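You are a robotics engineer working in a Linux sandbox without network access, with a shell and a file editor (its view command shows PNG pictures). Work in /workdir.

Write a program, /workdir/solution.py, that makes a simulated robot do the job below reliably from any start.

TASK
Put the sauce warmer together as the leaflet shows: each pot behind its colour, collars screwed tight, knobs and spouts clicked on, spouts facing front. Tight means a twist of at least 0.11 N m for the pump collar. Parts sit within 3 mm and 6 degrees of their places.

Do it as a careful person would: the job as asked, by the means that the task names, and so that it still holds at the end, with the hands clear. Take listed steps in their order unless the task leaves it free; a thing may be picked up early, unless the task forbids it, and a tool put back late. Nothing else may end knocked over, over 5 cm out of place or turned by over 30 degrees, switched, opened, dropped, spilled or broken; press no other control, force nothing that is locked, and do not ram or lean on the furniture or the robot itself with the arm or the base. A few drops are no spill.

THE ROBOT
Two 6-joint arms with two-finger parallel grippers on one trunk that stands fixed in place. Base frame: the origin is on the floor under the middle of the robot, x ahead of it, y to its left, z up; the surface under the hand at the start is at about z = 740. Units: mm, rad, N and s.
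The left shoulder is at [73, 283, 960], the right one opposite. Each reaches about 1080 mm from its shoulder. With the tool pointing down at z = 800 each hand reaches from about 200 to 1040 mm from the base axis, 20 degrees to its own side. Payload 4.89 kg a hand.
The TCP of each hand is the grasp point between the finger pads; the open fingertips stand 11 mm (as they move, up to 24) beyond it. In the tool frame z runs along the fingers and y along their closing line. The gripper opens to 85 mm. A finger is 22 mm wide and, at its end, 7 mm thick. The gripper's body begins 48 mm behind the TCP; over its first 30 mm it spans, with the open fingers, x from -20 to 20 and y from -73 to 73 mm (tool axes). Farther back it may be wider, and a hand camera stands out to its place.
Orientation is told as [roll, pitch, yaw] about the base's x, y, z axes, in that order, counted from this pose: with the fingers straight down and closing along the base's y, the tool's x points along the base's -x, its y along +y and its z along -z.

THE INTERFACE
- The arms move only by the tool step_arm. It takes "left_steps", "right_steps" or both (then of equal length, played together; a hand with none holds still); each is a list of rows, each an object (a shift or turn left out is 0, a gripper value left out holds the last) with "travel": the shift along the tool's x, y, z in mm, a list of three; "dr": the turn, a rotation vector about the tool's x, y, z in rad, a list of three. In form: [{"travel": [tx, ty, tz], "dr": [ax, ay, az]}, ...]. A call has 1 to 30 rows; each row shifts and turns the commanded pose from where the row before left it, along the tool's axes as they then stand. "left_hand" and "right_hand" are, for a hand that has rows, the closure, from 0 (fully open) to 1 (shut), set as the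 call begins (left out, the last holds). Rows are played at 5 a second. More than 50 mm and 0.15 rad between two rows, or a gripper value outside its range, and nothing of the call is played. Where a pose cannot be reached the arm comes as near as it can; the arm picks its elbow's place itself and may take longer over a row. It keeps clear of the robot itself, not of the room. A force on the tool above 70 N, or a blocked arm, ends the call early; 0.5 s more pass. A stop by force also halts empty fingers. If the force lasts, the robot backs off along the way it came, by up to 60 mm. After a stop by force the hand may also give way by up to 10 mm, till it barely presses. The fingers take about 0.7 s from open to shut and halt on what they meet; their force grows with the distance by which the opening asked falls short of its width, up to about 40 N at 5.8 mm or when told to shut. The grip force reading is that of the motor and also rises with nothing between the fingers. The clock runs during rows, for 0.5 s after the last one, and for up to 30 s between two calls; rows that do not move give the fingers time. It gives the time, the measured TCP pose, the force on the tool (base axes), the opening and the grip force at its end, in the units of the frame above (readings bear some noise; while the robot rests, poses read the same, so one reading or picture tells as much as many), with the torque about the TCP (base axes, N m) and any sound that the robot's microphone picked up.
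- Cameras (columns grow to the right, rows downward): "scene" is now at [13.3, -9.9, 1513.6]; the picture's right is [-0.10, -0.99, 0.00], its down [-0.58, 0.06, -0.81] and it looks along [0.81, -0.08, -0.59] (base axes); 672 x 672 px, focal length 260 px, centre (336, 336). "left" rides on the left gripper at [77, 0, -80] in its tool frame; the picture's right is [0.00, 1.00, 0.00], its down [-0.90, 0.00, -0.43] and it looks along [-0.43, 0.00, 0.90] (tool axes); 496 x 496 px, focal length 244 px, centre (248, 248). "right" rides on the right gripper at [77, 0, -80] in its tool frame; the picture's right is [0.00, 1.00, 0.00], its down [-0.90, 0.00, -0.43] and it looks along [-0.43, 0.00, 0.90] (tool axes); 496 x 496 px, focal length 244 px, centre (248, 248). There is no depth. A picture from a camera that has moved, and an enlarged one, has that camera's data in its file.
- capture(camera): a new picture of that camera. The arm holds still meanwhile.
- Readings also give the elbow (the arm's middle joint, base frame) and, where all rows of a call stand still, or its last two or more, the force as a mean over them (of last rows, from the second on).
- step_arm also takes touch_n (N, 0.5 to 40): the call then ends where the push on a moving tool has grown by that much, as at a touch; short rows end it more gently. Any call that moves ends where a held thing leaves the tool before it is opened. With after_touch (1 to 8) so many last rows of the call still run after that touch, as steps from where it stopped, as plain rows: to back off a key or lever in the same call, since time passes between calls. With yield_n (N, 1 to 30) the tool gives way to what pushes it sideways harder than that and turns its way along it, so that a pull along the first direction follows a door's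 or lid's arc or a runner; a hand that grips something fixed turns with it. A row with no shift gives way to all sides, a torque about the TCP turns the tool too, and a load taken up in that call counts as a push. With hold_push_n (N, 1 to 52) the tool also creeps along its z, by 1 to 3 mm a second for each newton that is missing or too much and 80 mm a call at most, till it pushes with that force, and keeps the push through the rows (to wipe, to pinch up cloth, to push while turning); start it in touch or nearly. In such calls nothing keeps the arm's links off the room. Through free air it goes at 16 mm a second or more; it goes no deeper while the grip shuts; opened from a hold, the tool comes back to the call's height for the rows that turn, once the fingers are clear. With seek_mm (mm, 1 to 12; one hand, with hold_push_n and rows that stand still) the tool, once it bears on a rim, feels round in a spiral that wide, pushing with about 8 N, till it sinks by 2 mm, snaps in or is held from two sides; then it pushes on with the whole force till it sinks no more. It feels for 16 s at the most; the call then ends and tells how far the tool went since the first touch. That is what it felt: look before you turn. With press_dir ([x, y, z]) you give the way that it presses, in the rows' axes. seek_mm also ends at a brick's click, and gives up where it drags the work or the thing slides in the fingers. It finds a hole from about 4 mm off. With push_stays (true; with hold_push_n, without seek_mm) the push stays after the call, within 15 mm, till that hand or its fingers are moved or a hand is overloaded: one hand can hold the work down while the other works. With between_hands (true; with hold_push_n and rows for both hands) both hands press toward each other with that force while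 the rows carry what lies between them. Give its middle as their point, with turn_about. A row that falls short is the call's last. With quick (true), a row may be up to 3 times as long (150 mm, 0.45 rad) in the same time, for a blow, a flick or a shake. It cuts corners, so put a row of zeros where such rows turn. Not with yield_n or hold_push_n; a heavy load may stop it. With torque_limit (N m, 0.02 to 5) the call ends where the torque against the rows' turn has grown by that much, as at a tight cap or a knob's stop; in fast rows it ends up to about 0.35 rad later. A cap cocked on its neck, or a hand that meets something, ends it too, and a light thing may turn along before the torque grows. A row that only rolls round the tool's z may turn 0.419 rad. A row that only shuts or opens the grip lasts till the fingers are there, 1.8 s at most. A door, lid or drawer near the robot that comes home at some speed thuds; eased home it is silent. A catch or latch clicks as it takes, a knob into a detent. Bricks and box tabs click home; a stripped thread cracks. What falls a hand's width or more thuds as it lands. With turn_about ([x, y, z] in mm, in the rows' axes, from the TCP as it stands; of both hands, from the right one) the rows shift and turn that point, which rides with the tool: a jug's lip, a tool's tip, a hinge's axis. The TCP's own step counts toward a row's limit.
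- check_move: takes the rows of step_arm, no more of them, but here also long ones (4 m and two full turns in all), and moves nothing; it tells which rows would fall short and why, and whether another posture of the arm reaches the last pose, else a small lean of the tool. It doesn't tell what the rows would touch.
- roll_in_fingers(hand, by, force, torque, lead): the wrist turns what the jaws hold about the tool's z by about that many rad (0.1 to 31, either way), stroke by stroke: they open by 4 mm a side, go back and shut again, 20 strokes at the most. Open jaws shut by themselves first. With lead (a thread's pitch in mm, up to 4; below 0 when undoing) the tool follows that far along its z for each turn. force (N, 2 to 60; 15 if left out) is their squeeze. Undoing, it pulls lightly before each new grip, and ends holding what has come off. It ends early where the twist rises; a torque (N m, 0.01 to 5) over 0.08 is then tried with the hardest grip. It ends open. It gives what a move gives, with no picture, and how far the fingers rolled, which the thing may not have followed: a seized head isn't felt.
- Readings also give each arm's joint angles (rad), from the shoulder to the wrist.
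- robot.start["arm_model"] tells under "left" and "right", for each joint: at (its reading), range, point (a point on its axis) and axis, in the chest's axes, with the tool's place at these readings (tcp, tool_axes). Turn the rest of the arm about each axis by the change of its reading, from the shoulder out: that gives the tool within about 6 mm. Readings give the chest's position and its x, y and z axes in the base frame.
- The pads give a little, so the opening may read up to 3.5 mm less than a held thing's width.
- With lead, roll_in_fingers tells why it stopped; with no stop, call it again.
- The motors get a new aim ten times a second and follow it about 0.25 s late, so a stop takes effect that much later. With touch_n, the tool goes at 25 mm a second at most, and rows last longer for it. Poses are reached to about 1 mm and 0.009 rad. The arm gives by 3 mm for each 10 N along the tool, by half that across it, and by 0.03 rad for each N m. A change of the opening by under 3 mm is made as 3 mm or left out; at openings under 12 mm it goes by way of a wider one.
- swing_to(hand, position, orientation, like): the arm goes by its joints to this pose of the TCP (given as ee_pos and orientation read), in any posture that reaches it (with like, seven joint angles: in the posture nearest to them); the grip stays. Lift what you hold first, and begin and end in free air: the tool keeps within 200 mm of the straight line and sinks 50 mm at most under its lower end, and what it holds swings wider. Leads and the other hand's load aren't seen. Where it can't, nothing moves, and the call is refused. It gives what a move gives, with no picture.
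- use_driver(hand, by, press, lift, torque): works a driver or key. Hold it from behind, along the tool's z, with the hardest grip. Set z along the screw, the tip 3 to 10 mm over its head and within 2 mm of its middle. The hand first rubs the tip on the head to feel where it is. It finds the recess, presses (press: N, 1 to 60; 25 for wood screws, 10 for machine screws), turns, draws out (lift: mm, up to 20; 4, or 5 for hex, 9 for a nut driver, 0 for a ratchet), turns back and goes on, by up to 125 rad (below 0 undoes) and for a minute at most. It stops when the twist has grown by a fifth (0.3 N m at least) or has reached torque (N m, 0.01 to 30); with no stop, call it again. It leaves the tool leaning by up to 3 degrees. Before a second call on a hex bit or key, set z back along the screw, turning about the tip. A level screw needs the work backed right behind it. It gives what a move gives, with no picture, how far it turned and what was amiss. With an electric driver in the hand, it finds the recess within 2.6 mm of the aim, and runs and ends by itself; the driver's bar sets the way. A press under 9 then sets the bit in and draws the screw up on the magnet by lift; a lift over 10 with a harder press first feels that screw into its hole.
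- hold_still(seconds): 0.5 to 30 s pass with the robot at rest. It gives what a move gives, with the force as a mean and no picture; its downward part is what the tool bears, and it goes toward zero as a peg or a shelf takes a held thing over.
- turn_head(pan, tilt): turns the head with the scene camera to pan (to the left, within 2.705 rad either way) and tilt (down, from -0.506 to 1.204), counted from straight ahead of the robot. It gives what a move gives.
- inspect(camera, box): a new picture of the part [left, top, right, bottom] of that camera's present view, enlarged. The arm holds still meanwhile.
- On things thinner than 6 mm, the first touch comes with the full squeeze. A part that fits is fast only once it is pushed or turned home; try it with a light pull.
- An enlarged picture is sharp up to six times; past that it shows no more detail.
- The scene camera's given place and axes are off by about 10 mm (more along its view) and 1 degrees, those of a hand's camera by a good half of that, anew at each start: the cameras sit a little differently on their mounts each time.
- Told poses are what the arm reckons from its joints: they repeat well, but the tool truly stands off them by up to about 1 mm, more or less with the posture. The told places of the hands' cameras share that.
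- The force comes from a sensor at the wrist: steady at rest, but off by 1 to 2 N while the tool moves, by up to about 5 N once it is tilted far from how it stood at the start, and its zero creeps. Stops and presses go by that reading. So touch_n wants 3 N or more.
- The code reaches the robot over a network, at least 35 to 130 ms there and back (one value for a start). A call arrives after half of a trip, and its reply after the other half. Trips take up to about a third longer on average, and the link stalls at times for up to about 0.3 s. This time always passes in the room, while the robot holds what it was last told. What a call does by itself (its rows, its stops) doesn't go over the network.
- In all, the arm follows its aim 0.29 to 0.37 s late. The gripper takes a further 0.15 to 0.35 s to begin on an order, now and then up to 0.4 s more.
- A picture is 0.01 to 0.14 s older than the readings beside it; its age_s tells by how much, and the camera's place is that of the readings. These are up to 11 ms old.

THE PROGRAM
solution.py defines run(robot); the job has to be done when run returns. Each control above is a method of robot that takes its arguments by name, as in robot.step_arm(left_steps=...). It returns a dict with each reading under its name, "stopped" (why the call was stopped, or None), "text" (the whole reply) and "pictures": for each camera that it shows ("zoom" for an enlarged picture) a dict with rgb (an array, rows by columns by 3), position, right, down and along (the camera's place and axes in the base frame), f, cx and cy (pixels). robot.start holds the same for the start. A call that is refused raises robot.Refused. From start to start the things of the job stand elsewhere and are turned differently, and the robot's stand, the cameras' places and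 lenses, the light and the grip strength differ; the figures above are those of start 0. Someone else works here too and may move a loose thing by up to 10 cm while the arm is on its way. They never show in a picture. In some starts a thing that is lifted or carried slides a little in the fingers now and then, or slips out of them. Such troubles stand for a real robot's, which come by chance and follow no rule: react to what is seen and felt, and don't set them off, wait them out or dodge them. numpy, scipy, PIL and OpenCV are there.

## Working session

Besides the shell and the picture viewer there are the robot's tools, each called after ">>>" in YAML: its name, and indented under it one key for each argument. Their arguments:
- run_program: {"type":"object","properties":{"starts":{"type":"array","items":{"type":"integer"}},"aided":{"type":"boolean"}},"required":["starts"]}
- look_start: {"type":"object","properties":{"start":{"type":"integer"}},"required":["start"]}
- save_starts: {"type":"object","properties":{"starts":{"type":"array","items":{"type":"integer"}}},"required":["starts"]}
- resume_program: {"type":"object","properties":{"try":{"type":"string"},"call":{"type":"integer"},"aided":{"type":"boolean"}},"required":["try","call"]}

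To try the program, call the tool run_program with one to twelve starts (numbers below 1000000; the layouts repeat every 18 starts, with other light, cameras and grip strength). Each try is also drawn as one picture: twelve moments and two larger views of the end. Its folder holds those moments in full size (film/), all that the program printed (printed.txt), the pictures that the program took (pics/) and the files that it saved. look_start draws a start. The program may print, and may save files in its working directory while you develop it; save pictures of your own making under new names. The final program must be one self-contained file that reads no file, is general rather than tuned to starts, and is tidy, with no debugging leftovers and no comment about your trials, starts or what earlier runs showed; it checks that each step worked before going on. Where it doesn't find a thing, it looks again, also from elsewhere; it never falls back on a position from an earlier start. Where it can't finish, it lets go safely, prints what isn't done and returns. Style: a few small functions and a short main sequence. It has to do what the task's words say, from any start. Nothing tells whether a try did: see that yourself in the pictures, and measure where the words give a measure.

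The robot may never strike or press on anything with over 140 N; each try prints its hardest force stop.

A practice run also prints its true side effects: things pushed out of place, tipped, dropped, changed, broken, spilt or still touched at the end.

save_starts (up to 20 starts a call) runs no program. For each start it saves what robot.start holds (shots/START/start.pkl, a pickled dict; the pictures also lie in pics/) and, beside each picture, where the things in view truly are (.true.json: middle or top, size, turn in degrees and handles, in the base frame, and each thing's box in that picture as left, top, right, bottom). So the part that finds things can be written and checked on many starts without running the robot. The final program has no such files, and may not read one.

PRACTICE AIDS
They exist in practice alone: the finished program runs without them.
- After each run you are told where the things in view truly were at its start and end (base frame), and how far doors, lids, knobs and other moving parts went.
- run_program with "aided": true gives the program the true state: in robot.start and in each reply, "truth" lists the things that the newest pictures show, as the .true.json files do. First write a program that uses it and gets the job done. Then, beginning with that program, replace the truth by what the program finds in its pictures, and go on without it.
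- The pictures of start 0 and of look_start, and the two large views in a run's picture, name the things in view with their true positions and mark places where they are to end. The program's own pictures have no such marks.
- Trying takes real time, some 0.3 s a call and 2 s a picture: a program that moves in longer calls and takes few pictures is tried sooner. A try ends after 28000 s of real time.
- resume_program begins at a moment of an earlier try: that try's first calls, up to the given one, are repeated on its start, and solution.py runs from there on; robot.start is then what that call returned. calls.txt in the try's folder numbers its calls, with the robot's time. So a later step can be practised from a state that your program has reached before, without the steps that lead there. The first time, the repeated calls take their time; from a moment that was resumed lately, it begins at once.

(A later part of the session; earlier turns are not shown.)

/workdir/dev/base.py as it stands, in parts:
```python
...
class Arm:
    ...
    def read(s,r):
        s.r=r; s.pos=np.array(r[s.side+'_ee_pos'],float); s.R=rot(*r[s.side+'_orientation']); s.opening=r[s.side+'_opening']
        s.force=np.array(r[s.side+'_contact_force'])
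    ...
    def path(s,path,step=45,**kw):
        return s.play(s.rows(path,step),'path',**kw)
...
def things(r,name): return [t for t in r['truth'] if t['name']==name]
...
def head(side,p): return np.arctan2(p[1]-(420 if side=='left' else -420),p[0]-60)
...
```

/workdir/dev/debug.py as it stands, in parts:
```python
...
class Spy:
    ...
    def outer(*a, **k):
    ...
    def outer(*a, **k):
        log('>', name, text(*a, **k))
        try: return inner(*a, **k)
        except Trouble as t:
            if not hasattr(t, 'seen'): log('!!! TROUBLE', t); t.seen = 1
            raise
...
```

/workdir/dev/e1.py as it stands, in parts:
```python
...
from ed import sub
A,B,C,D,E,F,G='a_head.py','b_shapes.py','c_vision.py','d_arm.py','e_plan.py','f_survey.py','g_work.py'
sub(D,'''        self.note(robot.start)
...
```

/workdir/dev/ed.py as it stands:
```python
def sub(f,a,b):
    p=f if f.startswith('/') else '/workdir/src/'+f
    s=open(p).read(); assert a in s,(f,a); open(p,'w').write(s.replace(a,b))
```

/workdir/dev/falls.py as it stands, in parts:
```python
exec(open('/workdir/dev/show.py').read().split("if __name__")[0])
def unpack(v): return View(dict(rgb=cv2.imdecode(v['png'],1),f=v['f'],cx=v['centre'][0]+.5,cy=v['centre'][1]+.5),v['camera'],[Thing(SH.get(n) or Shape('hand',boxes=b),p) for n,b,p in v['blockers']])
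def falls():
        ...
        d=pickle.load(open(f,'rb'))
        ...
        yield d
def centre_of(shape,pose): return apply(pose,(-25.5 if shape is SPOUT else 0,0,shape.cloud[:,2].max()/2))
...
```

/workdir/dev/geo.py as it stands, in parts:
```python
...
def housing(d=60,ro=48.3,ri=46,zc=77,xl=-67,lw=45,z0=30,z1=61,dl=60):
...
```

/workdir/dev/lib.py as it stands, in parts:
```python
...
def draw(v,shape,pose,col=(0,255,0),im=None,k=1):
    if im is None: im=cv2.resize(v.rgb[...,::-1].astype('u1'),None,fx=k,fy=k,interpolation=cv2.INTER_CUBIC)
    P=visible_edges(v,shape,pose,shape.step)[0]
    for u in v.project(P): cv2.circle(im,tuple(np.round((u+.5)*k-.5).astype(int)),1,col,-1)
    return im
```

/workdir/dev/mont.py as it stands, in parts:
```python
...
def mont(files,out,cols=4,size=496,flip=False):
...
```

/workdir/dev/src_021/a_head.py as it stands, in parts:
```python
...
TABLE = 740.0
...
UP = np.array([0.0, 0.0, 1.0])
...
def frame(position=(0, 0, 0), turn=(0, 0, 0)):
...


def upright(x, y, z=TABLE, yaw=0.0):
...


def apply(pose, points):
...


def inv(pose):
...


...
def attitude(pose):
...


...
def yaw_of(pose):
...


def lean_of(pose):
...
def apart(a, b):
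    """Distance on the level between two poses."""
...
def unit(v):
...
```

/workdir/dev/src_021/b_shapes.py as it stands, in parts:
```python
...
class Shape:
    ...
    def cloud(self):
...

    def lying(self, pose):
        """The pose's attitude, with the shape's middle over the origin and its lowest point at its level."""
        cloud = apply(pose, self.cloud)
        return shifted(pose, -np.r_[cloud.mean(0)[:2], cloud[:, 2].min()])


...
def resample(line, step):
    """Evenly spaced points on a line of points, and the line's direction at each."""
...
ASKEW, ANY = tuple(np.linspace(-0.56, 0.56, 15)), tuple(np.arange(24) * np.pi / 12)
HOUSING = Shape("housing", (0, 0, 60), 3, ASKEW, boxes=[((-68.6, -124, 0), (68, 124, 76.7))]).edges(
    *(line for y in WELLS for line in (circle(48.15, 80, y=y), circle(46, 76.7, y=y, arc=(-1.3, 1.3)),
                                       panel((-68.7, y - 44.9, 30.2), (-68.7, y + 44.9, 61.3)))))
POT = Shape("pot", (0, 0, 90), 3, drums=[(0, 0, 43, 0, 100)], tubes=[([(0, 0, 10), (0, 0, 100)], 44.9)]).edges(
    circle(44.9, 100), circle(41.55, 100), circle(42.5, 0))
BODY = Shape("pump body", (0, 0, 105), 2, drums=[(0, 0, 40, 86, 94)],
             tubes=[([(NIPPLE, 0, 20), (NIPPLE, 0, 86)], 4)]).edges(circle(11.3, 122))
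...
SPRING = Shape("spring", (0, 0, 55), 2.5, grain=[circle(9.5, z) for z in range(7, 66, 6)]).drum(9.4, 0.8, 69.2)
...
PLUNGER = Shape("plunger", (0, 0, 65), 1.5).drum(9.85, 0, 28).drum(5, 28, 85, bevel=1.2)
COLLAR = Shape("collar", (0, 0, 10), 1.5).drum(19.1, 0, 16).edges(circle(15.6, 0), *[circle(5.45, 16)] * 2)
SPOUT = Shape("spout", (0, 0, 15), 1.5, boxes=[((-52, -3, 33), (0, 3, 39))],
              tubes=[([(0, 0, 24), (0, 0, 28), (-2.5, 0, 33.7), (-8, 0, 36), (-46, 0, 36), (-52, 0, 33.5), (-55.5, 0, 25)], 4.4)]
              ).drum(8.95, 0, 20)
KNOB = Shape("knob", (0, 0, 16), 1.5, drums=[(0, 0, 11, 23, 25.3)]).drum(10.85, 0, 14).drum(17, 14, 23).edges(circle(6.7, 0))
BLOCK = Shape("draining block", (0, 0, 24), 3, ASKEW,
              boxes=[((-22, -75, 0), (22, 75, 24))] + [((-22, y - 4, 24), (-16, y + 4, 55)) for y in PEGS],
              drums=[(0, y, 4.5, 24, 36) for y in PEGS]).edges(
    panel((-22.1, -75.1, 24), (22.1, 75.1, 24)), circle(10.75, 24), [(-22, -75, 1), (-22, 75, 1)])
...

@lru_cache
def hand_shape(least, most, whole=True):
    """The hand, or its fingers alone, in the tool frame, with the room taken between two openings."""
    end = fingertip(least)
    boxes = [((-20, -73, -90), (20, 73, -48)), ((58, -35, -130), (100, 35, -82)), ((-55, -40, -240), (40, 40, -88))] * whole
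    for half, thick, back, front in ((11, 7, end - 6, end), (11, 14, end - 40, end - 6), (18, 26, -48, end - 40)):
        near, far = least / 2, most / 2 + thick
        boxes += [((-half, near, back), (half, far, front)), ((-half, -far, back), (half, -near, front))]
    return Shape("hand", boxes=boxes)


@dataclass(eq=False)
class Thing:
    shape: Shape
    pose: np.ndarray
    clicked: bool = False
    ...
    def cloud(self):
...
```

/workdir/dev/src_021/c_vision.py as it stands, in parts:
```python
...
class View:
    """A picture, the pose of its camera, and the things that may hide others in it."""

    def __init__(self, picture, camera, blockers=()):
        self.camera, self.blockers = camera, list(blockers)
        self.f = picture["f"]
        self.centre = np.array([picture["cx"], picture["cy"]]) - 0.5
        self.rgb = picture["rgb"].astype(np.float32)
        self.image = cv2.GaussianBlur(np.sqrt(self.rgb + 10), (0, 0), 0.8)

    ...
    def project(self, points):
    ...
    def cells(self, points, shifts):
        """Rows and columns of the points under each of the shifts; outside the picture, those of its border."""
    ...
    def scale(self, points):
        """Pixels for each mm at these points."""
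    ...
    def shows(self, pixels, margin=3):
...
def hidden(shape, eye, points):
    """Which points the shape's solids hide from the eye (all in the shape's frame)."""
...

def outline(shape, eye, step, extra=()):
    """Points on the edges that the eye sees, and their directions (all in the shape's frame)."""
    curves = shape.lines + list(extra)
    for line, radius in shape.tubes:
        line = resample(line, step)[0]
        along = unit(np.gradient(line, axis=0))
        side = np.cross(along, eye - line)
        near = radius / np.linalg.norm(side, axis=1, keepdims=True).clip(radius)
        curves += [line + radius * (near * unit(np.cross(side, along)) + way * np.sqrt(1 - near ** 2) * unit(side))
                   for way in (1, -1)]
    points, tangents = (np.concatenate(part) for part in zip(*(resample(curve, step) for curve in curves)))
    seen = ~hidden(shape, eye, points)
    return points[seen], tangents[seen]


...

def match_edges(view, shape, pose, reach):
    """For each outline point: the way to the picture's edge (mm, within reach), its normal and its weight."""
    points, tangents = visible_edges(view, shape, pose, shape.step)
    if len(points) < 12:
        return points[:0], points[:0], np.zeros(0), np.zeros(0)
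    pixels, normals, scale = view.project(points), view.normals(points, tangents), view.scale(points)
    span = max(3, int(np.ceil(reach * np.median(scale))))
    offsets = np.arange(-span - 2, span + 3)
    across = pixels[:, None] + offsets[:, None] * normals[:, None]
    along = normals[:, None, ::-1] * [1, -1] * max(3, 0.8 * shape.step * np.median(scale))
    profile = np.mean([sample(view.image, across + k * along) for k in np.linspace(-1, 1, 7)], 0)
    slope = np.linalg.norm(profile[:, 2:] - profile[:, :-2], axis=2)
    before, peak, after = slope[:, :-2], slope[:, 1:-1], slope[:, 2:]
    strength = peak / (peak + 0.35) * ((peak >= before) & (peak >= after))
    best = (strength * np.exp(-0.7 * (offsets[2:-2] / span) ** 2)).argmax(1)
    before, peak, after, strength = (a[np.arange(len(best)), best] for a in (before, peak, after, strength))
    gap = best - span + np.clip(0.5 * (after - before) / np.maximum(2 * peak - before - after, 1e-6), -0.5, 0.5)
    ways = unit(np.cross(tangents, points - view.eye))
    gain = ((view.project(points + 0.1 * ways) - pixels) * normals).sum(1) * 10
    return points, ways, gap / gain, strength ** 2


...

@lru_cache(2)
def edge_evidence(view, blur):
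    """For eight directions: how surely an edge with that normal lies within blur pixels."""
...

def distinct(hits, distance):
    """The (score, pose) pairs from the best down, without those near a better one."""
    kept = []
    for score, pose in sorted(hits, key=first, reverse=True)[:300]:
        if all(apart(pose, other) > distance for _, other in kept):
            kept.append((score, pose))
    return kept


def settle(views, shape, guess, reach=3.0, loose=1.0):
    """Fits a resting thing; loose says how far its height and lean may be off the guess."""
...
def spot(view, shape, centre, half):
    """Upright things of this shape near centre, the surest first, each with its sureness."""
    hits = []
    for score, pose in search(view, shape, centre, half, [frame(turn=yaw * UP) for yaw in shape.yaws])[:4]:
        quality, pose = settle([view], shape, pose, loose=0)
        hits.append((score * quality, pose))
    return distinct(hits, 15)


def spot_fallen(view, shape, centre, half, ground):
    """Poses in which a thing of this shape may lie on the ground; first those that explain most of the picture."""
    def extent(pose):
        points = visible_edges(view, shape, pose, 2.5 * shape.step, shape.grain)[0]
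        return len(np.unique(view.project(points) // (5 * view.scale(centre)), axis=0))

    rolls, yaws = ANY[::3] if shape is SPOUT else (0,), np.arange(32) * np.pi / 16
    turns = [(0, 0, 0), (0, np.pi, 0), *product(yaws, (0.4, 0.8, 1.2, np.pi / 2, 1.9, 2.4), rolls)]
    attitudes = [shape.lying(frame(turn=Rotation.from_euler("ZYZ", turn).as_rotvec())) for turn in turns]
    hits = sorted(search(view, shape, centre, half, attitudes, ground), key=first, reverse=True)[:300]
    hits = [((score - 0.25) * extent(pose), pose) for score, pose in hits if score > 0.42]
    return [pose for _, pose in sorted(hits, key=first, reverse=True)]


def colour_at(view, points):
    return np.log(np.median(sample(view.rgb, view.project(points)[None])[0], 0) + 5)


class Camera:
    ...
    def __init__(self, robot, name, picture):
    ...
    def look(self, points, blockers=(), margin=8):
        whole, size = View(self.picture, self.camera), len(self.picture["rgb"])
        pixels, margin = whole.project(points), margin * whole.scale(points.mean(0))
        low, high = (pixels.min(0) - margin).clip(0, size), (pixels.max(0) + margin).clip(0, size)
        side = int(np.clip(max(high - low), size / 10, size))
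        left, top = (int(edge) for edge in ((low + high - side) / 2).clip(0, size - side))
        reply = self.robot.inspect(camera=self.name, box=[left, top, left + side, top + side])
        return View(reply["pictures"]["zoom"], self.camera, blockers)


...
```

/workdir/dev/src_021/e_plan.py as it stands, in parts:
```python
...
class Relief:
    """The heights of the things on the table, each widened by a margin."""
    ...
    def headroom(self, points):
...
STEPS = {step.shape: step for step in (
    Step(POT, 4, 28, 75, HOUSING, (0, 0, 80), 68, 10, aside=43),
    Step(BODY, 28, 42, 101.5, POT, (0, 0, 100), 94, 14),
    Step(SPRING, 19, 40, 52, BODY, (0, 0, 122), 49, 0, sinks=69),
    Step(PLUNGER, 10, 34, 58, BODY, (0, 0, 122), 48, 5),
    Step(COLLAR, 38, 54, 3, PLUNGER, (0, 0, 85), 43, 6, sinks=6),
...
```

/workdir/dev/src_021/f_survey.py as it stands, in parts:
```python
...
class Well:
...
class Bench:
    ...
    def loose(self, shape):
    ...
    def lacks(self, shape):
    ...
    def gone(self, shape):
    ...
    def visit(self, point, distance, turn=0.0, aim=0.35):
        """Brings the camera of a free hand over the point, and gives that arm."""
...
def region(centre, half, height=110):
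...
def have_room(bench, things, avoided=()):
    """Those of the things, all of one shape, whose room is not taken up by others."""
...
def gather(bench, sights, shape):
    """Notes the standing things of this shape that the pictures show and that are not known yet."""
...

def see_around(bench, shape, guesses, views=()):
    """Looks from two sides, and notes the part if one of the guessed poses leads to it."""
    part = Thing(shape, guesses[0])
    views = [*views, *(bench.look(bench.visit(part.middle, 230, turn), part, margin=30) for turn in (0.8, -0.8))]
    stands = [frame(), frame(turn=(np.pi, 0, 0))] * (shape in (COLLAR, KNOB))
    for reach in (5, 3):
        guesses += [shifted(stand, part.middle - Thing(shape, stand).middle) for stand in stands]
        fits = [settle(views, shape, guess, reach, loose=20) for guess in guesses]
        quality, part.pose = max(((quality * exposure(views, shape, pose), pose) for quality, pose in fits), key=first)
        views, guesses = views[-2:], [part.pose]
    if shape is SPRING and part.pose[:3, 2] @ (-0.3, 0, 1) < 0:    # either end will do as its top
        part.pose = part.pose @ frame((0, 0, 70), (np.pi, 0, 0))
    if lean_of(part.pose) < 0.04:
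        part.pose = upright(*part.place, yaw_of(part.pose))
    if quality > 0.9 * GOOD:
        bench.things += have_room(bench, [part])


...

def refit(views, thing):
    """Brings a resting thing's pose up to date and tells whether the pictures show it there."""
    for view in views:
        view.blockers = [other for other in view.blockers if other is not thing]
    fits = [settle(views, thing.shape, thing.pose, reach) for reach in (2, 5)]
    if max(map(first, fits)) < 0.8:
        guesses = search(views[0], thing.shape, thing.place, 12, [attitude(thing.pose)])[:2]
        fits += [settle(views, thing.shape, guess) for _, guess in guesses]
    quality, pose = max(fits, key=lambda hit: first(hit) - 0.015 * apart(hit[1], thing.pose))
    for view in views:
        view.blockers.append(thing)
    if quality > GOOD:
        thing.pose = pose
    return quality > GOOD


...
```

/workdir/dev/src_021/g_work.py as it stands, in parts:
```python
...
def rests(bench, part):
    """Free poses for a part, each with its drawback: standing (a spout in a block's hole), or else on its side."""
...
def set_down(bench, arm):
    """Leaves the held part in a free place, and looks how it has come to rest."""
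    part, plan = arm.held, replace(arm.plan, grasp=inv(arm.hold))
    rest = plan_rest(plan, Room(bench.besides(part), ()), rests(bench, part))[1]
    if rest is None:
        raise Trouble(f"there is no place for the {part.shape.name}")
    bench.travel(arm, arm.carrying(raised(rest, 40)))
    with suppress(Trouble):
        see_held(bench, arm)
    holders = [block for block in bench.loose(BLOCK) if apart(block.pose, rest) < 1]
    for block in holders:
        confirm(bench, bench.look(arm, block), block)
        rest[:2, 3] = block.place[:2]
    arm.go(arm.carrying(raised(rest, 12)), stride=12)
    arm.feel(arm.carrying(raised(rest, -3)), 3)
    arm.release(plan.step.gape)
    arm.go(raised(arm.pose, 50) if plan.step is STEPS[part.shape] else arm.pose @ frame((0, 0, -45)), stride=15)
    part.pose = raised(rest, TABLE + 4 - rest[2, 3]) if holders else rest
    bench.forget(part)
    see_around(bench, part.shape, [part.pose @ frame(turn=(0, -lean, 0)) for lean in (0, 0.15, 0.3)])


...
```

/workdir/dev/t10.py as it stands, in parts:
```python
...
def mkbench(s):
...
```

```bash
cd /workdir; cat dev/ed.py; cat dev/f7.py | head -40; python3 - <<'EOF'
import sys; sys.path.insert(0,'dev')
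from ed import sub
s=open('src/c_vision.py').read()
a=s.index('@lru_cache(2)\ndef edge_evidence'); b=s.index('def distinct(')
s=s[:a]+'''@lru_cache(4)
def edge_evidence(view, blur):
    """For eight directions: how surely an edge with that normal lies within blur mm."""
    gx, gy = (cv2.Sobel(view.image, cv2.CV_32F, *order) / 4 for order in ((1, 0), (0, 1)))
    xx, yy, xy = (cv2.GaussianBlur((a * b).sum(2), (0, 0), 0.7) for a, b in ((gx, gx), (gy, gy), (gx, gy)))
    power = xx + yy + 1e-6
    disc = cv2.getStructuringElement(cv2.MORPH_ELLIPSE, (2 * int(np.ceil(blur * view.scale(view.focus))) + 1,) * 2)
    agreement = [((xx - yy) * np.cos(a) + 2 * xy * np.sin(a)) / power for a in np.arange(8) * np.pi / 4]
    maps = np.array([cv2.dilate((power / (power + 0.3) * a.clip(0) ** 3).astype(np.float32), disc) for a in agreement])
    maps[:, [0, -1]] = maps[:, :, [0, -1]] = 0
    return maps - 0.4 * np.roll(maps, 4, axis=0)


def support(view, points, tangents, shifts, blur):
    """How surely the picture has an edge along each bit of an outline (columns), under each shift (rows)."""
    normals = view.normals(points, tangents)
    channel = np.round(np.arctan2(normals[:, 1], normals[:, 0]) * 8 / np.pi).astype(int) % 8
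    return edge_evidence(view, blur)[(channel, *view.cells(points, shifts))]


def shown(views, thing, blur):
    """The support for each bit of the thing's outline that the pictures can show."""
    bits = []
    for view in views:
        points, tangents = visible_edges(view, thing.shape, thing.pose, sparse=True)
        once = np.unique(view.project(points) // (4 * view.scale(view.focus)), axis=0, return_index=True)[1]
        bits.append(support(view, points[once], tangents[once], np.zeros((1, 3)), blur)[0])
    return np.concatenate(bits)


def search(views, shape, centre, half, attitudes, ground=None):
    """The likeliest poses of the shape within half of centre, each with its score; with ground, also up on that."""
    grid, levels, thinning = (4, range(0, 25, 6), 20) if ground else (1.3 * shape.step, (0,), 3)
    count = np.ceil(half / 60)
    patch = half / count
    cube = np.array(list(product(*[np.arange(-patch, patch, grid)] * 2, levels)))
    hits = []
    for dx, dy in product((2 * np.arange(count) + 1) * patch - half, repeat=2):
        middle = centre + (dx, dy, 0)
        shifts = cube[ground.headroom(middle + cube) <= 0] if ground else cube
        for pose in (shifted(turned, middle) for turned in attitudes):
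            bits = [support(view, *outline(view, shape, pose, sparse=True), shifts, grid / 2) for view in views]
            scores = np.hstack(bits).mean(1)
            hits += [(scores[i], shifted(pose, shifts[i])) for i in np.argsort(-scores)[:60:thinning]]
    return sorted(hits, key=first, reverse=True)


'''+s[b:]
a=s.index('def spot_fallen('); b=s.index('def colour_at(')
s=s[:a]+s[b:]
a=s.index('def outline('); b=s.index('def match_edges(')
s=s[:a]+'''def outline(view, shape, pose, sparse=False):
    """Points on the edges that the shape turns to the camera, and their directions."""
    eye, step = apply(inv(pose), view.eye), shape.step * (2.5 if sparse else 1)
    curves, axes = (list(part) for part in shape.sampled(step, sparse))
    for (line, along), (_, radius) in zip(axes, shape.tubes):
        side = np.cross(along, eye - line)
        near = radius / np.linalg.norm(side, axis=1, keepdims=True).clip(radius)
        curves += [resample(line + radius * (near * unit(np.cross(side, along)) + way * np.sqrt(1 - near ** 2) * unit(side)), step)
                   for way in (1, -1)]
    points, tangents = map(np.concatenate, zip(*curves))
    seen = ~hidden(shape, eye, points)
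    return apply(pose, points[seen]), tangents[seen] @ pose[:3, :3].T


def visible_edges(view, shape, pose, sparse=False):
    points, tangents = outline(view, shape, pose, sparse)
    seen = view.shows(view.project(points))
    for other in view.blockers:
        seen &= ~hidden(other.shape, apply(inv(other.pose), view.eye), apply(inv(other.pose), points))
    return points[seen], tangents[seen]


'''+s[b:]
s=s.replace("visible_edges(view, shape, pose, shape.step)","visible_edges(view, shape, pose)")
s=s.replace('''    def __init__(self, picture, camera, blockers=()):
        self.camera, self.blockers = camera, list(blockers)''','''    def __init__(self, picture, camera, focus, blockers=()):
        self.camera, self.focus, self.blockers = camera, focus, list(blockers)''')
s=s.replace('"""A picture, the pose of its camera, and the things that may hide others in it."""','"""A picture, the pose of its camera, the point looked at, and the things that may hide others in it."""')
s=s.replace("whole, size = View(self.picture, self.camera), len","whole, size = View(self.picture, self.camera, points.mean(0)), len").replace("margin * whole.scale(points.mean(0))","margin * whole.scale(whole.focus)").replace('View(reply["pictures"]["zoom"], self.camera, blockers)','View(reply["pictures"]["zoom"], self.camera, whole.focus, blockers)')
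s=s.replace("in search(view, shape, centre, half, [frame(turn=yaw * UP) for yaw in shape.yaws])[:4]:","in distinct(search([view], shape, centre, half, [frame(turn=yaw * UP) for yaw in shape.yaws]), 15)[:4]:")
open('src/c_vision.py','w').write(s)
sub('b_shapes.py','''    def lying(self, pose):''','''    @lru_cache
    def sampled(self, step, rough):
        """Points and directions along the edges, and along the axes of the tubes."""
        axes = [resample(line, step)[0] for line, _ in self.tubes]
        return ([resample(line, step) for line in self.lines + self.grain * rough],
                [(line, unit(np.gradient(line, axis=0))) for line in axes])

    @cached_property
    def attitudes(self):
        """All the ways in which it may lie."""
        turns = [(yaw, lean, roll) for lean in ANY[:13] for roll in (ANY[::2] if self is SPOUT else (0,))
                 for yaw in np.linspace(0, 2 * np.pi, int(24 * np.sin(lean)) + 1, endpoint=False)]
        return [self.lying(frame(turn=turn)) for turn in Rotation.from_euler("ZYZ", turns).as_rotvec()]

    def lying(self, pose):''')
s=open('src/f_survey.py').read()
a=s.index('def see_around('); b=s.index('def refit(')
s=s[:a]+'''def likely(bench, views, shape, centre, half):
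    """Ways in which a part of this shape may lie near centre; first those that explain most of the pictures."""
    hits = search(views, shape, np.r_[centre[:2], TABLE], half, shape.attitudes, Relief(bench.loose(BLOCK), 30))
    parts = have_room(bench, [Thing(shape, pose) for _, pose in hits[:600]])[:300]
    return sorted(parts, key=lambda part: -np.sum(shown(views, part, 2) - 0.25))


def see_around(bench, guess):
    """Looks closely from two sides, and notes the part if it lies in any way near the guess."""
    shape, fits = guess.shape, []
    views = [bench.look(bench.visit(guess.middle, 230, turn), guess, margin=30) for turn in (-0.8, 0.8)]
    for part in likely(bench, views, shape, guess.middle, 22)[:20]:
        quality, part.pose = settle(views, shape, part.pose, 5, loose=20)
        bits = shown(views, part, 1)
        fits.append((np.sum(bits - 0.25), quality and quality * bits.mean(), part))
    _, sureness, part = max(fits, key=first, default=(0, 0, guess))
    if shape is SPRING and part.pose[:3, 2] @ (-0.3, 0, 1) < 0:    # either end will do as its top
        part.pose = part.pose @ frame((0, 0, 70), (np.pi, 0, 0))
    if lean_of(part.pose) < 0.04:
        part.pose = upright(*part.place, yaw_of(part.pose))
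    if sureness > 0.28:
        bench.things.append(part)


def look_over(bench, centre, turn=0.0):
    arm = bench.visit(centre, 320, turn, aim=0.1)
    return arm.look(region(centre, 150, 50), [*bench.things, arm.fingers], margin=0)


def hunt(bench, shape, centre):
    """Notes a part of this shape that lies in any way around centre."""
    found = likely(bench, [look_over(bench, centre, turn) for turn in (0.8, -0.8)], shape, centre, 150)
    for _ in range(3):
        if found and bench.lacks(shape):
            see_around(bench, found[0])
            found = [part for part in found if np.linalg.norm(part.middle - found[0].middle) > 25]


def take_stock(bench):
    """Looks, from ever new places, until two of each part are known."""
    missing = list(filter(bench.lacks, (POT, BODY, BLOCK, COLLAR, KNOB, PLUNGER, SPOUT, SPRING)))
    tiles = [np.array([x, y, TABLE]) for x in (700, 980) for y in (-340, -40, 260, 560)]
    sights = [(centre, bench.head.look(region(centre, 165), margin=0)) for centre in tiles if missing]
    for shape in missing:
        if not (shape in (COLLAR, KNOB) and bench.gone(shape)):    # these may have turned over
            gather(bench, sights, shape)
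    for shape in filter(bench.lacks, STEPS):
        near = np.r_[(bench.gone(shape) or [bench.housing])[-1].middle[:2], TABLE]
        around = [bench.housing.place + (x, y, 0) for x in (110, -130) for y in (0, 220, -220, 440, -440)]
        for centre in sorted([near, *tiles] if bench.gone(shape) else around, key=lambda spot: np.linalg.norm(spot - near)):
            with suppress(Trouble):
                if bench.lacks(shape) and bench.gone(shape):
                    hunt(bench, shape, centre)
                elif bench.lacks(shape):
                    gather(bench, [(centre, look_over(bench, centre))], shape)


'''+s[b:]
s=s.replace("guesses = search(views[0], thing.shape, thing.place, 12, [attitude(thing.pose)])[:2]","guesses = distinct(search(views[:1], thing.shape, thing.place, 12, [attitude(thing.pose)]), 15)[:2]")
open('src/f_survey.py','w').write(s)
sub('g_work.py',"    see_around(bench, part.shape, [part.pose @ frame(turn=(0, -lean, 0)) for lean in (0, 0.15, 0.3)])","    see_around(bench, part)")
EOF
sed -i 's/visible_edges(v,shape,pose,shape.step)/visible_edges(v,shape,pose)/' dev/lib.py
sed -i "s/cy=v\['centre'\]\[1\]+.5),v\['camera'\],\[/cy=v['centre'][1]+.5),v['camera'],v.get('focus'),[/" dev/show.py dev/falls.py; grep -n "v.get('focus')" dev/show.py dev/falls.py | wc -l
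```

```text
def sub(f,a,b):
    p=f if f.startswith('/') else '/workdir/src/'+f
    s=open(p).read(); assert a in s,(f,a); open(p,'w').write(s.replace(a,b))
exec(open('/workdir/dev/f6.py').read().split("H={k")[0])
P={k:h for p in (0,1) for k,h in pickle.load(open(f'/tmp/poses{p}.pkl','rb')).items()}
for i,d in enumerate([d for d in falls() if d['name'] in P and d['shape'].name in sys.argv[2] and lean_of(P[d['name']])>.45]):
    if i%2!=int(sys.argv[1]): continue
    b=mkbench(int(d['name'].split('s')[1].split('/')[0])); b.things=d['things']; b.housing=[t for t in b.things if t.shape is HOUSING][0]; b.wells=[]
    sh=d['shape']; part=Thing(sh,P[d['name']]); b.things.append(part); out=[]
    for k in range(4):
        if lean_of(part.pose)<0.45: break
        t0=time.time(); room=Room(b.besides(part),()); R=rests(b,part)
        try: p=plan_rescue(b.arms,room,part,R)
        except Trouble as t: out.append(str(t)); break
        c,rest=plan_rest(p,room,R); w=part.pose@p.grasp; u=rest@p.grasp
        out.append(f"| l{np.degrees(lean_of(part.pose)):.0f} {p.arm.name[0]} w{p.step.width:.0f} {apply(p.grasp,(0,0,24)).round()} c{p.cost:.1f} t{np.arcsin(-w[2,0]):.2f} f{facing(w):.1f} -> {rest[:2,3].round()} c{c:.1f} t{np.arcsin(-u[2,0]):.2f} f{facing(u):.1f} {time.time()-t0:.0f}s"); part.pose=rest
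        if sh is SPOUT and lean_of(rest)>1 and abs(rest[2,1])>.7:
            ax=unit(np.cross(UP,rest[:3,2])); part.pose=shifted(sh.lying(frame(turn=ax*.26)@rest),np.r_[part.middle[:2],TABLE])
    print(f"{d['name']:10s}{sh.name:9s}",*out,flush=True)
2
```

```bash
cd /workdir; sed -n '1,/^H={k/p' dev/f6.py; cat > dev/g6.py <<'EOF'
exec(open('/workdir/dev/f6.py').read().split("H={k")[0])
P={}
for i,d in enumerate(x for x in falls() if x['truth']['tilt']>3 or x['shape'] is PLUNGER and x['c'][2]>790):
    if i%2!=int(sys.argv[1]): continue
    b=mkbench(int(d['name'].split('s')[1].split('/')[0])); b.things=list(d['things']); b.housing=[t for t in b.things if t.shape is HOUSING][0]; b.wells=[]
    sh=d['shape']; t0=time.time()
    for v in d['views']: v.focus=d['c']
    it=iter(d['views'][2:4]); b.visit=lambda *a,**k:None; b.look=lambda *a,**k:next(it)
    n=len(b.things); see_around(b,Thing(sh,frame(d['c']+(6,-5,0)-sh.cloud.mean(0))))
    p=b.things[-1].pose if len(b.things)>n else None
    if p is not None: P[d['name']]=p
    e=np.linalg.norm(centre_of(sh,p)-d['c']) if p is not None else 99
    l=np.degrees(lean_of(p)) if p is not None else 0
    if e>3.5 or abs(l-d['truth']['tilt'])>5 and sh is not SPRING: print(f"{d['name']:10s}{sh.name:10s} l{d['truth']['tilt']:<4} e{e:.1f} l{l:.0f} {time.time()-t0:.0f}s",flush=True)
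print(len(P)); pickle.dump(P,open(f'/tmp/poses{sys.argv[1]}.pkl','wb'))
EOF
export OMP_NUM_THREADS=1; time (timeout 560 python3 dev/g6.py 0 > /tmp/a0 2>&1 & timeout 560 python3 dev/g6.py 1 > /tmp/a1 2>&1; wait); cat /tmp/a0 /tmp/a1
```

```text
exec(open('/workdir/dev/falls.py').read().rsplit('if __name__',1)[0])
exec(open('/workdir/dev/t10.py').read().rsplit("if __name__",1)[0].replace("exec(open('/workdir/dev/t2.py').read().split(\"if __name__\")[0])",open('/workdir/dev/t2.py').read().split("if __name__")[0].split('\n',1)[1]))
H={k:h for p in (0,1) for k,h in pickle.load(open(f'/tmp/hits{p}.pkl','rb')).items()}
020s0/3   plunger    l95   e99.0 l0 4s
020s0/5   collar     l38   e99.0 l0 0s
020s2/8   spout      l105  e5.1 l104 7s
022s6/7   spring     l90   e11.2 l90 14s
25
020s0/4   plunger    l0    e99.0 l0 3s
020s0/7   spout      l105  e4.3 l103 8s
020s2/3   plunger    l92   e99.0 l0 2s
022s6/9   pump body  l146  e99.0 l0 5s
022s8/9   spring     l90   e20.0 l90 15s
23
real	3m53.196s
user	7m9.903s
sys	0m0.636s
```

```bash
cd /workdir; cat > dev/g7.py <<'EOF'
exec(open('/workdir/dev/f6.py').read().split("H={k")[0])
ims=[]
for d in falls():
    if d['name'] not in sys.argv[1:]: continue
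    b=mkbench(int(d['name'].split('s')[1].split('/')[0])); b.things=list(d['things']); b.wells=[]
    sh=d['shape']; vs=d['views'][2:4]
    for v in d['views']: v.focus=d['c']
    L=likely(b,vs,sh,d['c']+(6,-5,0),22); fits=[]
    for part in L[:20]:
        q,part.pose=settle(vs,sh,part.pose,5,20); bits=shown(vs,part,1); fits.append((np.sum(bits-.25),q,bits.mean(),part))
    print(d['name'],d['truth'],len(L))
    for f in sorted(fits,key=first,reverse=True)[:3]: print('   ',np.round(f[:3],2).tolist(),centre_of(sh,f[3].pose)-d['c'],np.degrees(lean_of(f[3].pose)).round())
    for v in vs: ims.append(np.ascontiguousarray((draw(v,sh,max(fits,key=first)[3].pose) if fits else v.rgb[...,::-1].astype('u1'))[::-1,::-1]))
mont(ims,'/workdir/dev/m.png',6,260)
EOF
OMP_NUM_THREADS=1 python3 dev/g7.py 020s0/3 020s0/5 020s0/4 020s2/3 022s8/9 022s6/7 | cut -c1-200
```

```text
Traceback (most recent call last):
  File "/workdir/dev/g7.py", line 1, in <module>
    exec(open('/workdir/dev/f6.py').read().split("H={k")[0])
    ~~~~^^^^^^^^^^^^^^^^^^^^^^^^^^^^^^^^^^^^^^^^^^^^^^^^^^^^
  File "<string>", line 2, in <module>
  File "<string>", line 25, in <module>
ValueError: invalid literal for int() with base 10: '020s0/3'
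```

View /workdir/dev/m.png

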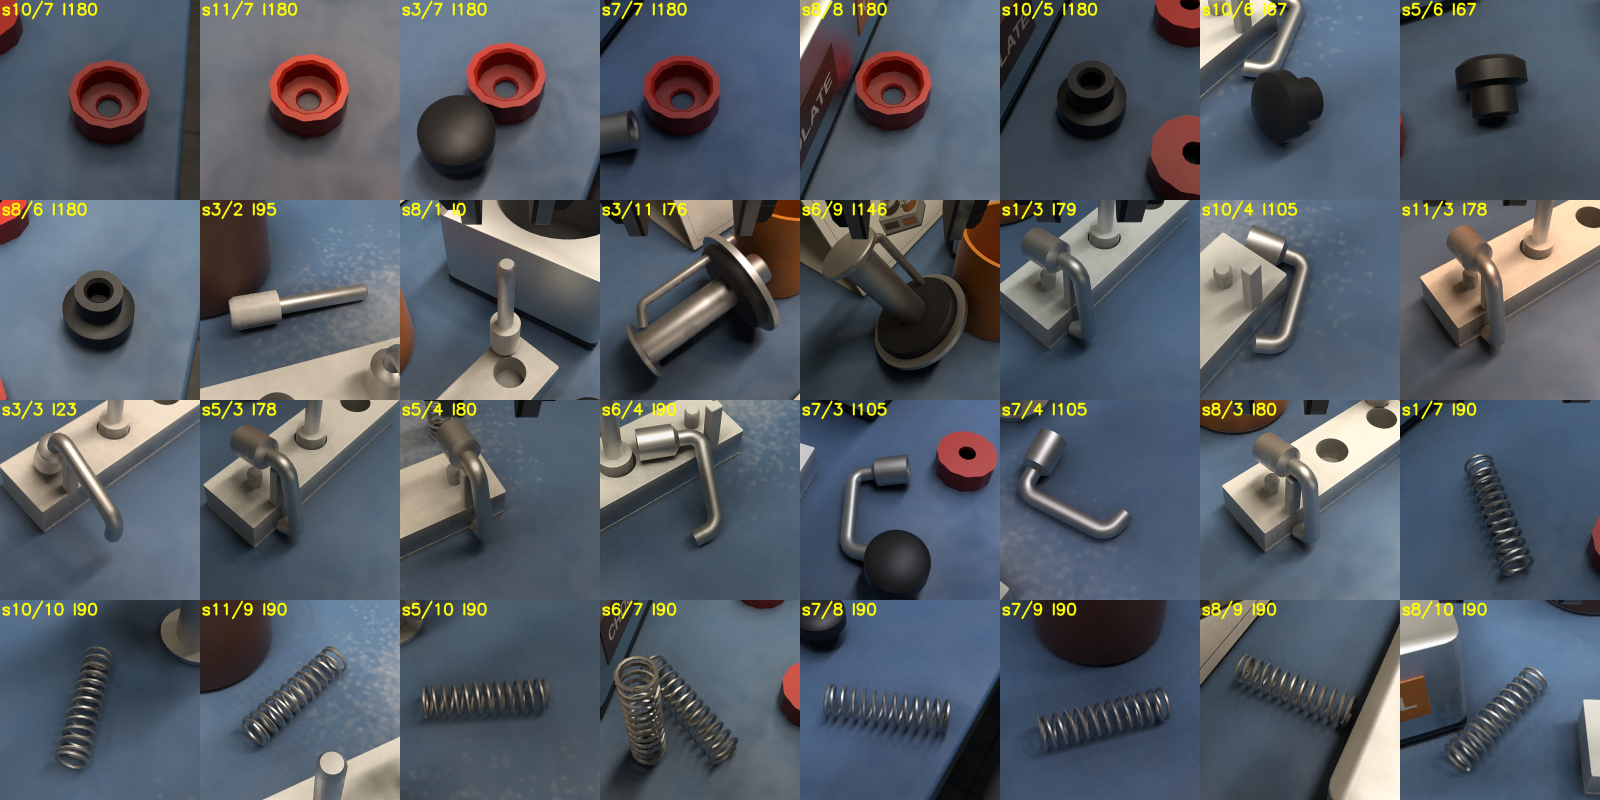

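```bash
cd /workdir; cat > dev/bench.py <<'EOF'
import sys; _argv=sys.argv; sys.argv=sys.argv[:1]+['99']
exec(open('/workdir/dev/f6.py').read().split("H={k")[0])
sys.argv=_argv
EOF
sed -i '1s/.*/exec(open("\/workdir\/dev\/bench.py").read())/' dev/g7.py dev/g6.py; OMP_NUM_THREADS=1 python3 dev/g7.py 020s0/3 020s0/5 020s0/4 020s2/3 022s8/9 022s6/7 | cut -c1-200
```

```text
020s0/3 {'name': 'plunger', 'centre': [807.0, 218.0, 749.0], 'size': [20.0, 20.0, 85.0], 'yaw': -106.0, 'tilt': 95, 'foot_top_z': [731.0, 766.0]} 300
    [31.2, 0.36, 0.55] [-0.   3.9  4.1] 88.0
    [30.33, 0.44, 0.55] [0.5 3.3 6.6] 83.0
    [19.14, 0.42, 0.49] [-0.8 -2.9  1.5] 90.0
020s0/4 {'name': 'plunger', 'centre': [785.0, -48.0, 862.0], 'size': [20.0, 20.0, 85.0], 'yaw': -95.0, 'tilt': 0, 'foot_top_z': [820.0, 905.0]} 102
    [5.69, 0.34, 0.36] [  22.2  -18.1 -108.4] 87.0
    [4.62, 0.41, 0.35] [ 19.  -14.6 -94.9] 122.0
    [4.3, 0.64, 0.38] [  24.2  -13.8 -113.2] 89.0
020s0/5 {'name': 'pump collar', 'centre': [784.0, 132.0, 875.0], 'size': [39.0, 39.0, 16.0], 'yaw': -84.0, 'tilt': 38, 'foot_top_z': [853.0, 897.0]} 0
020s2/3 {'name': 'plunger', 'centre': [1038.0, 310.0, 749.0], 'size': [20.0, 20.0, 85.0], 'yaw': 106.0, 'tilt': 92, 'foot_top_z': [734.0, 764.0]} 40
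    [5.47, 0.49, 0.36] [-2.  13.4 21. ] 63.0
    [4.21, 0.38, 0.35] [-11.1  10.7  11.1] 77.0
    [2.1, 0.3, 0.29] [-2.2 14.  11.7] 74.0
022s6/7 {'name': 'pump spring', 'centre': [743.0, 81.0, 750.0], 'size': [19.0, 19.0, 70.0], 'yaw': -125.0, 'tilt': 90, 'foot_top_z': [736.0, 763.0]} 300
    [37.55, 0.62, 0.58] [ 8.2 -6.3 -1.1] 90.0
    [35.93, 0.64, 0.55] [ 3.5 -2.8 -1. ] 90.0
    [23.47, 0.45, 0.46] [ 8.7 -2.7 -2.5] 91.0
022s8/9 {'name': 'pump spring', 'centre': [926.0, 183.0, 750.0], 'size': [19.0, 19.0, 70.0], 'yaw': -87.0, 'tilt': 90, 'foot_top_z': [737.0, 762.0]} 300
    [33.91, 0.63, 0.53] [20.   0.2 -0.7] 90.0
    [32.73, 0.71, 0.53] [ 5.9 -0.8 -0.8] 89.0
    [28.49, 0.54, 0.49] [15.1  0.6 -1.5] 89.0
```

View /workdir/dev/m.png

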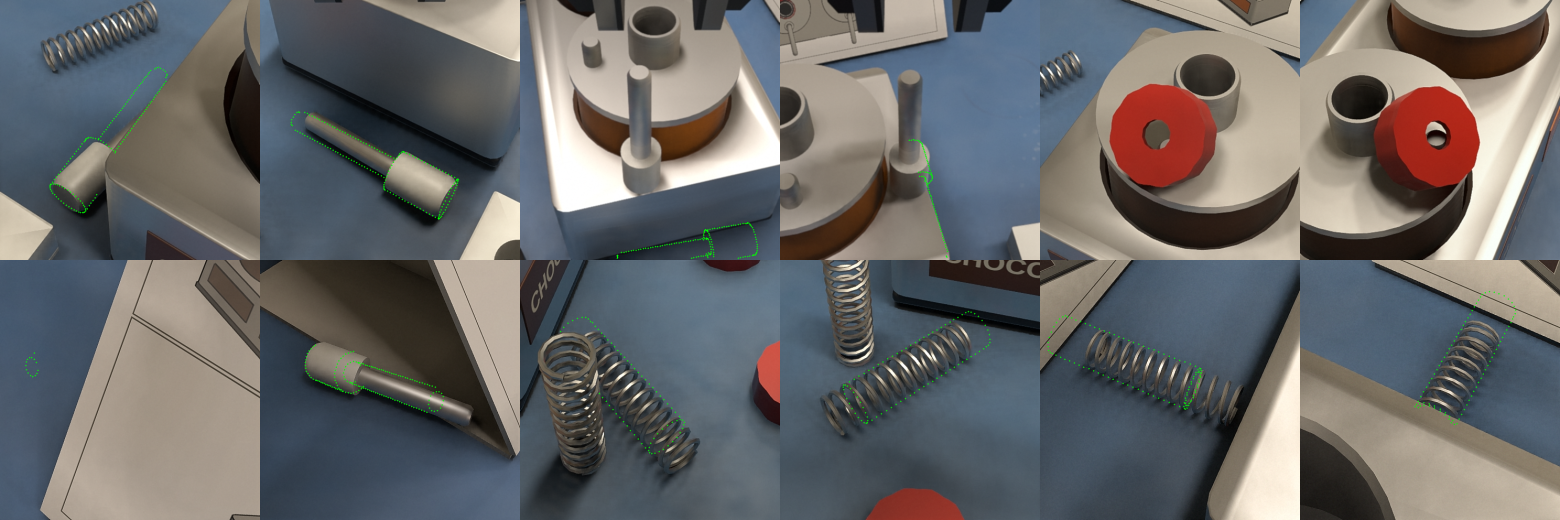

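```bash
cd /workdir; python3 - <<'EOF'
import sys; sys.path.insert(0,'dev')
from ed import sub
sub('c_vision.py','''def search(views, shape, centre, half, attitudes, ground=None):
    """The likeliest poses of the shape within half of centre, each with its score; with ground, also up on that."""
    grid, levels, thinning = (4, range(0, 25, 6), 20) if ground else (1.3 * shape.step, (0,), 3)
    count = np.ceil(half / 60)
    patch = half / count
    cube = np.array(list(product(*[np.arange(-patch, patch, grid)] * 2, levels)))
''','''def search(views, shape, centre, half, attitudes, rests=None):
    """The likeliest poses of the shape within half of centre, each with its score.
    rests gives, for points on the table, the points over them at which the shape may be."""
    grid, thinning = (4, 20) if rests else (1.3 * shape.step, 3)
    count = np.ceil(half / 60)
    patch = half / count
    square = np.array([(x, y, 0) for x, y in product(np.arange(-patch, patch, grid), repeat=2)])
''')
sub('c_vision.py',"shifts = cube[ground.headroom(middle + cube) <= 0] if ground else cube","shifts = rests(middle + square) - middle if rests else square")
sub('f_survey.py','''    hits = search(views, shape, np.r_[centre[:2], TABLE], half, shape.attitudes, Relief(bench.loose(BLOCK), 30))
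''','''    def levels(points):
        by_blocks = points[blocks.headroom(points) < 0]
        return np.vstack([points - np.outer(warmer.headroom(points), UP), *(by_blocks + z * UP for z in (6, 12, 18, 24))])

    warmer, blocks = Relief(bench.seated, 0), Relief(bench.loose(BLOCK), 30)
    hits = search(views, shape, np.r_[centre[:2], TABLE], half, shape.attitudes, levels)
''')
sub('c_vision.py','attitudes, rests=None):','attitudes, levels=None):'); sub('c_vision.py','    rests gives,','    levels gives,'); sub('c_vision.py','(4, 20) if rests','(4, 20) if levels'); sub('c_vision.py','rests(middle + square) - middle if rests','levels(middle + square) - middle if levels')
sub('f_survey.py',"fits.append((np.sum(bits - 0.25), quality and","fits.append((quality * np.sum(bits - 0.25), quality and")
sub('f_survey.py',"for turn in (-0.8, 0.8)]\n    for part in likely","for turn in (-0.9, 0, 0.9)]\n    for part in likely")
EOF
python3 - <<'EOF'
s=open('/workdir/dev/g6.py').read()
s=s.replace("b.wells=[]","b.wells=[Well('l',60,{i:t for i,t in enumerate(b.things) if apart(t.pose,b.housing.pose)<70})]").replace("iter(d['views'][2:4])","iter([d['views'][k] for k in (2,0,3)])")
open('/workdir/dev/g6.py','w').write(s)
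EOF
export OMP_NUM_THREADS=1; time (timeout 570 python3 dev/g6.py 0 > /tmp/a0 2>&1 & timeout 570 python3 dev/g6.py 1 > /tmp/a1 2>&1; wait); cat /tmp/a0 /tmp/a1
```

```text
020s0/3   plunger    l95   e99.0 l0 5s
020s2/8   spout      l105  e5.4 l105 11s
022s6/7   spring     l90   e4.5 l90 26s
26
020s0/7   spout      l105  e99.0 l0 10s
020s2/3   plunger    l92   e99.0 l0 2s
022s6/9   pump body  l146  e99.0 l0 8s
022s8/9   spring     l90   e7.4 l90 24s
23
real	5m47.624s
user	10m19.421s
sys	0m0.658s
```

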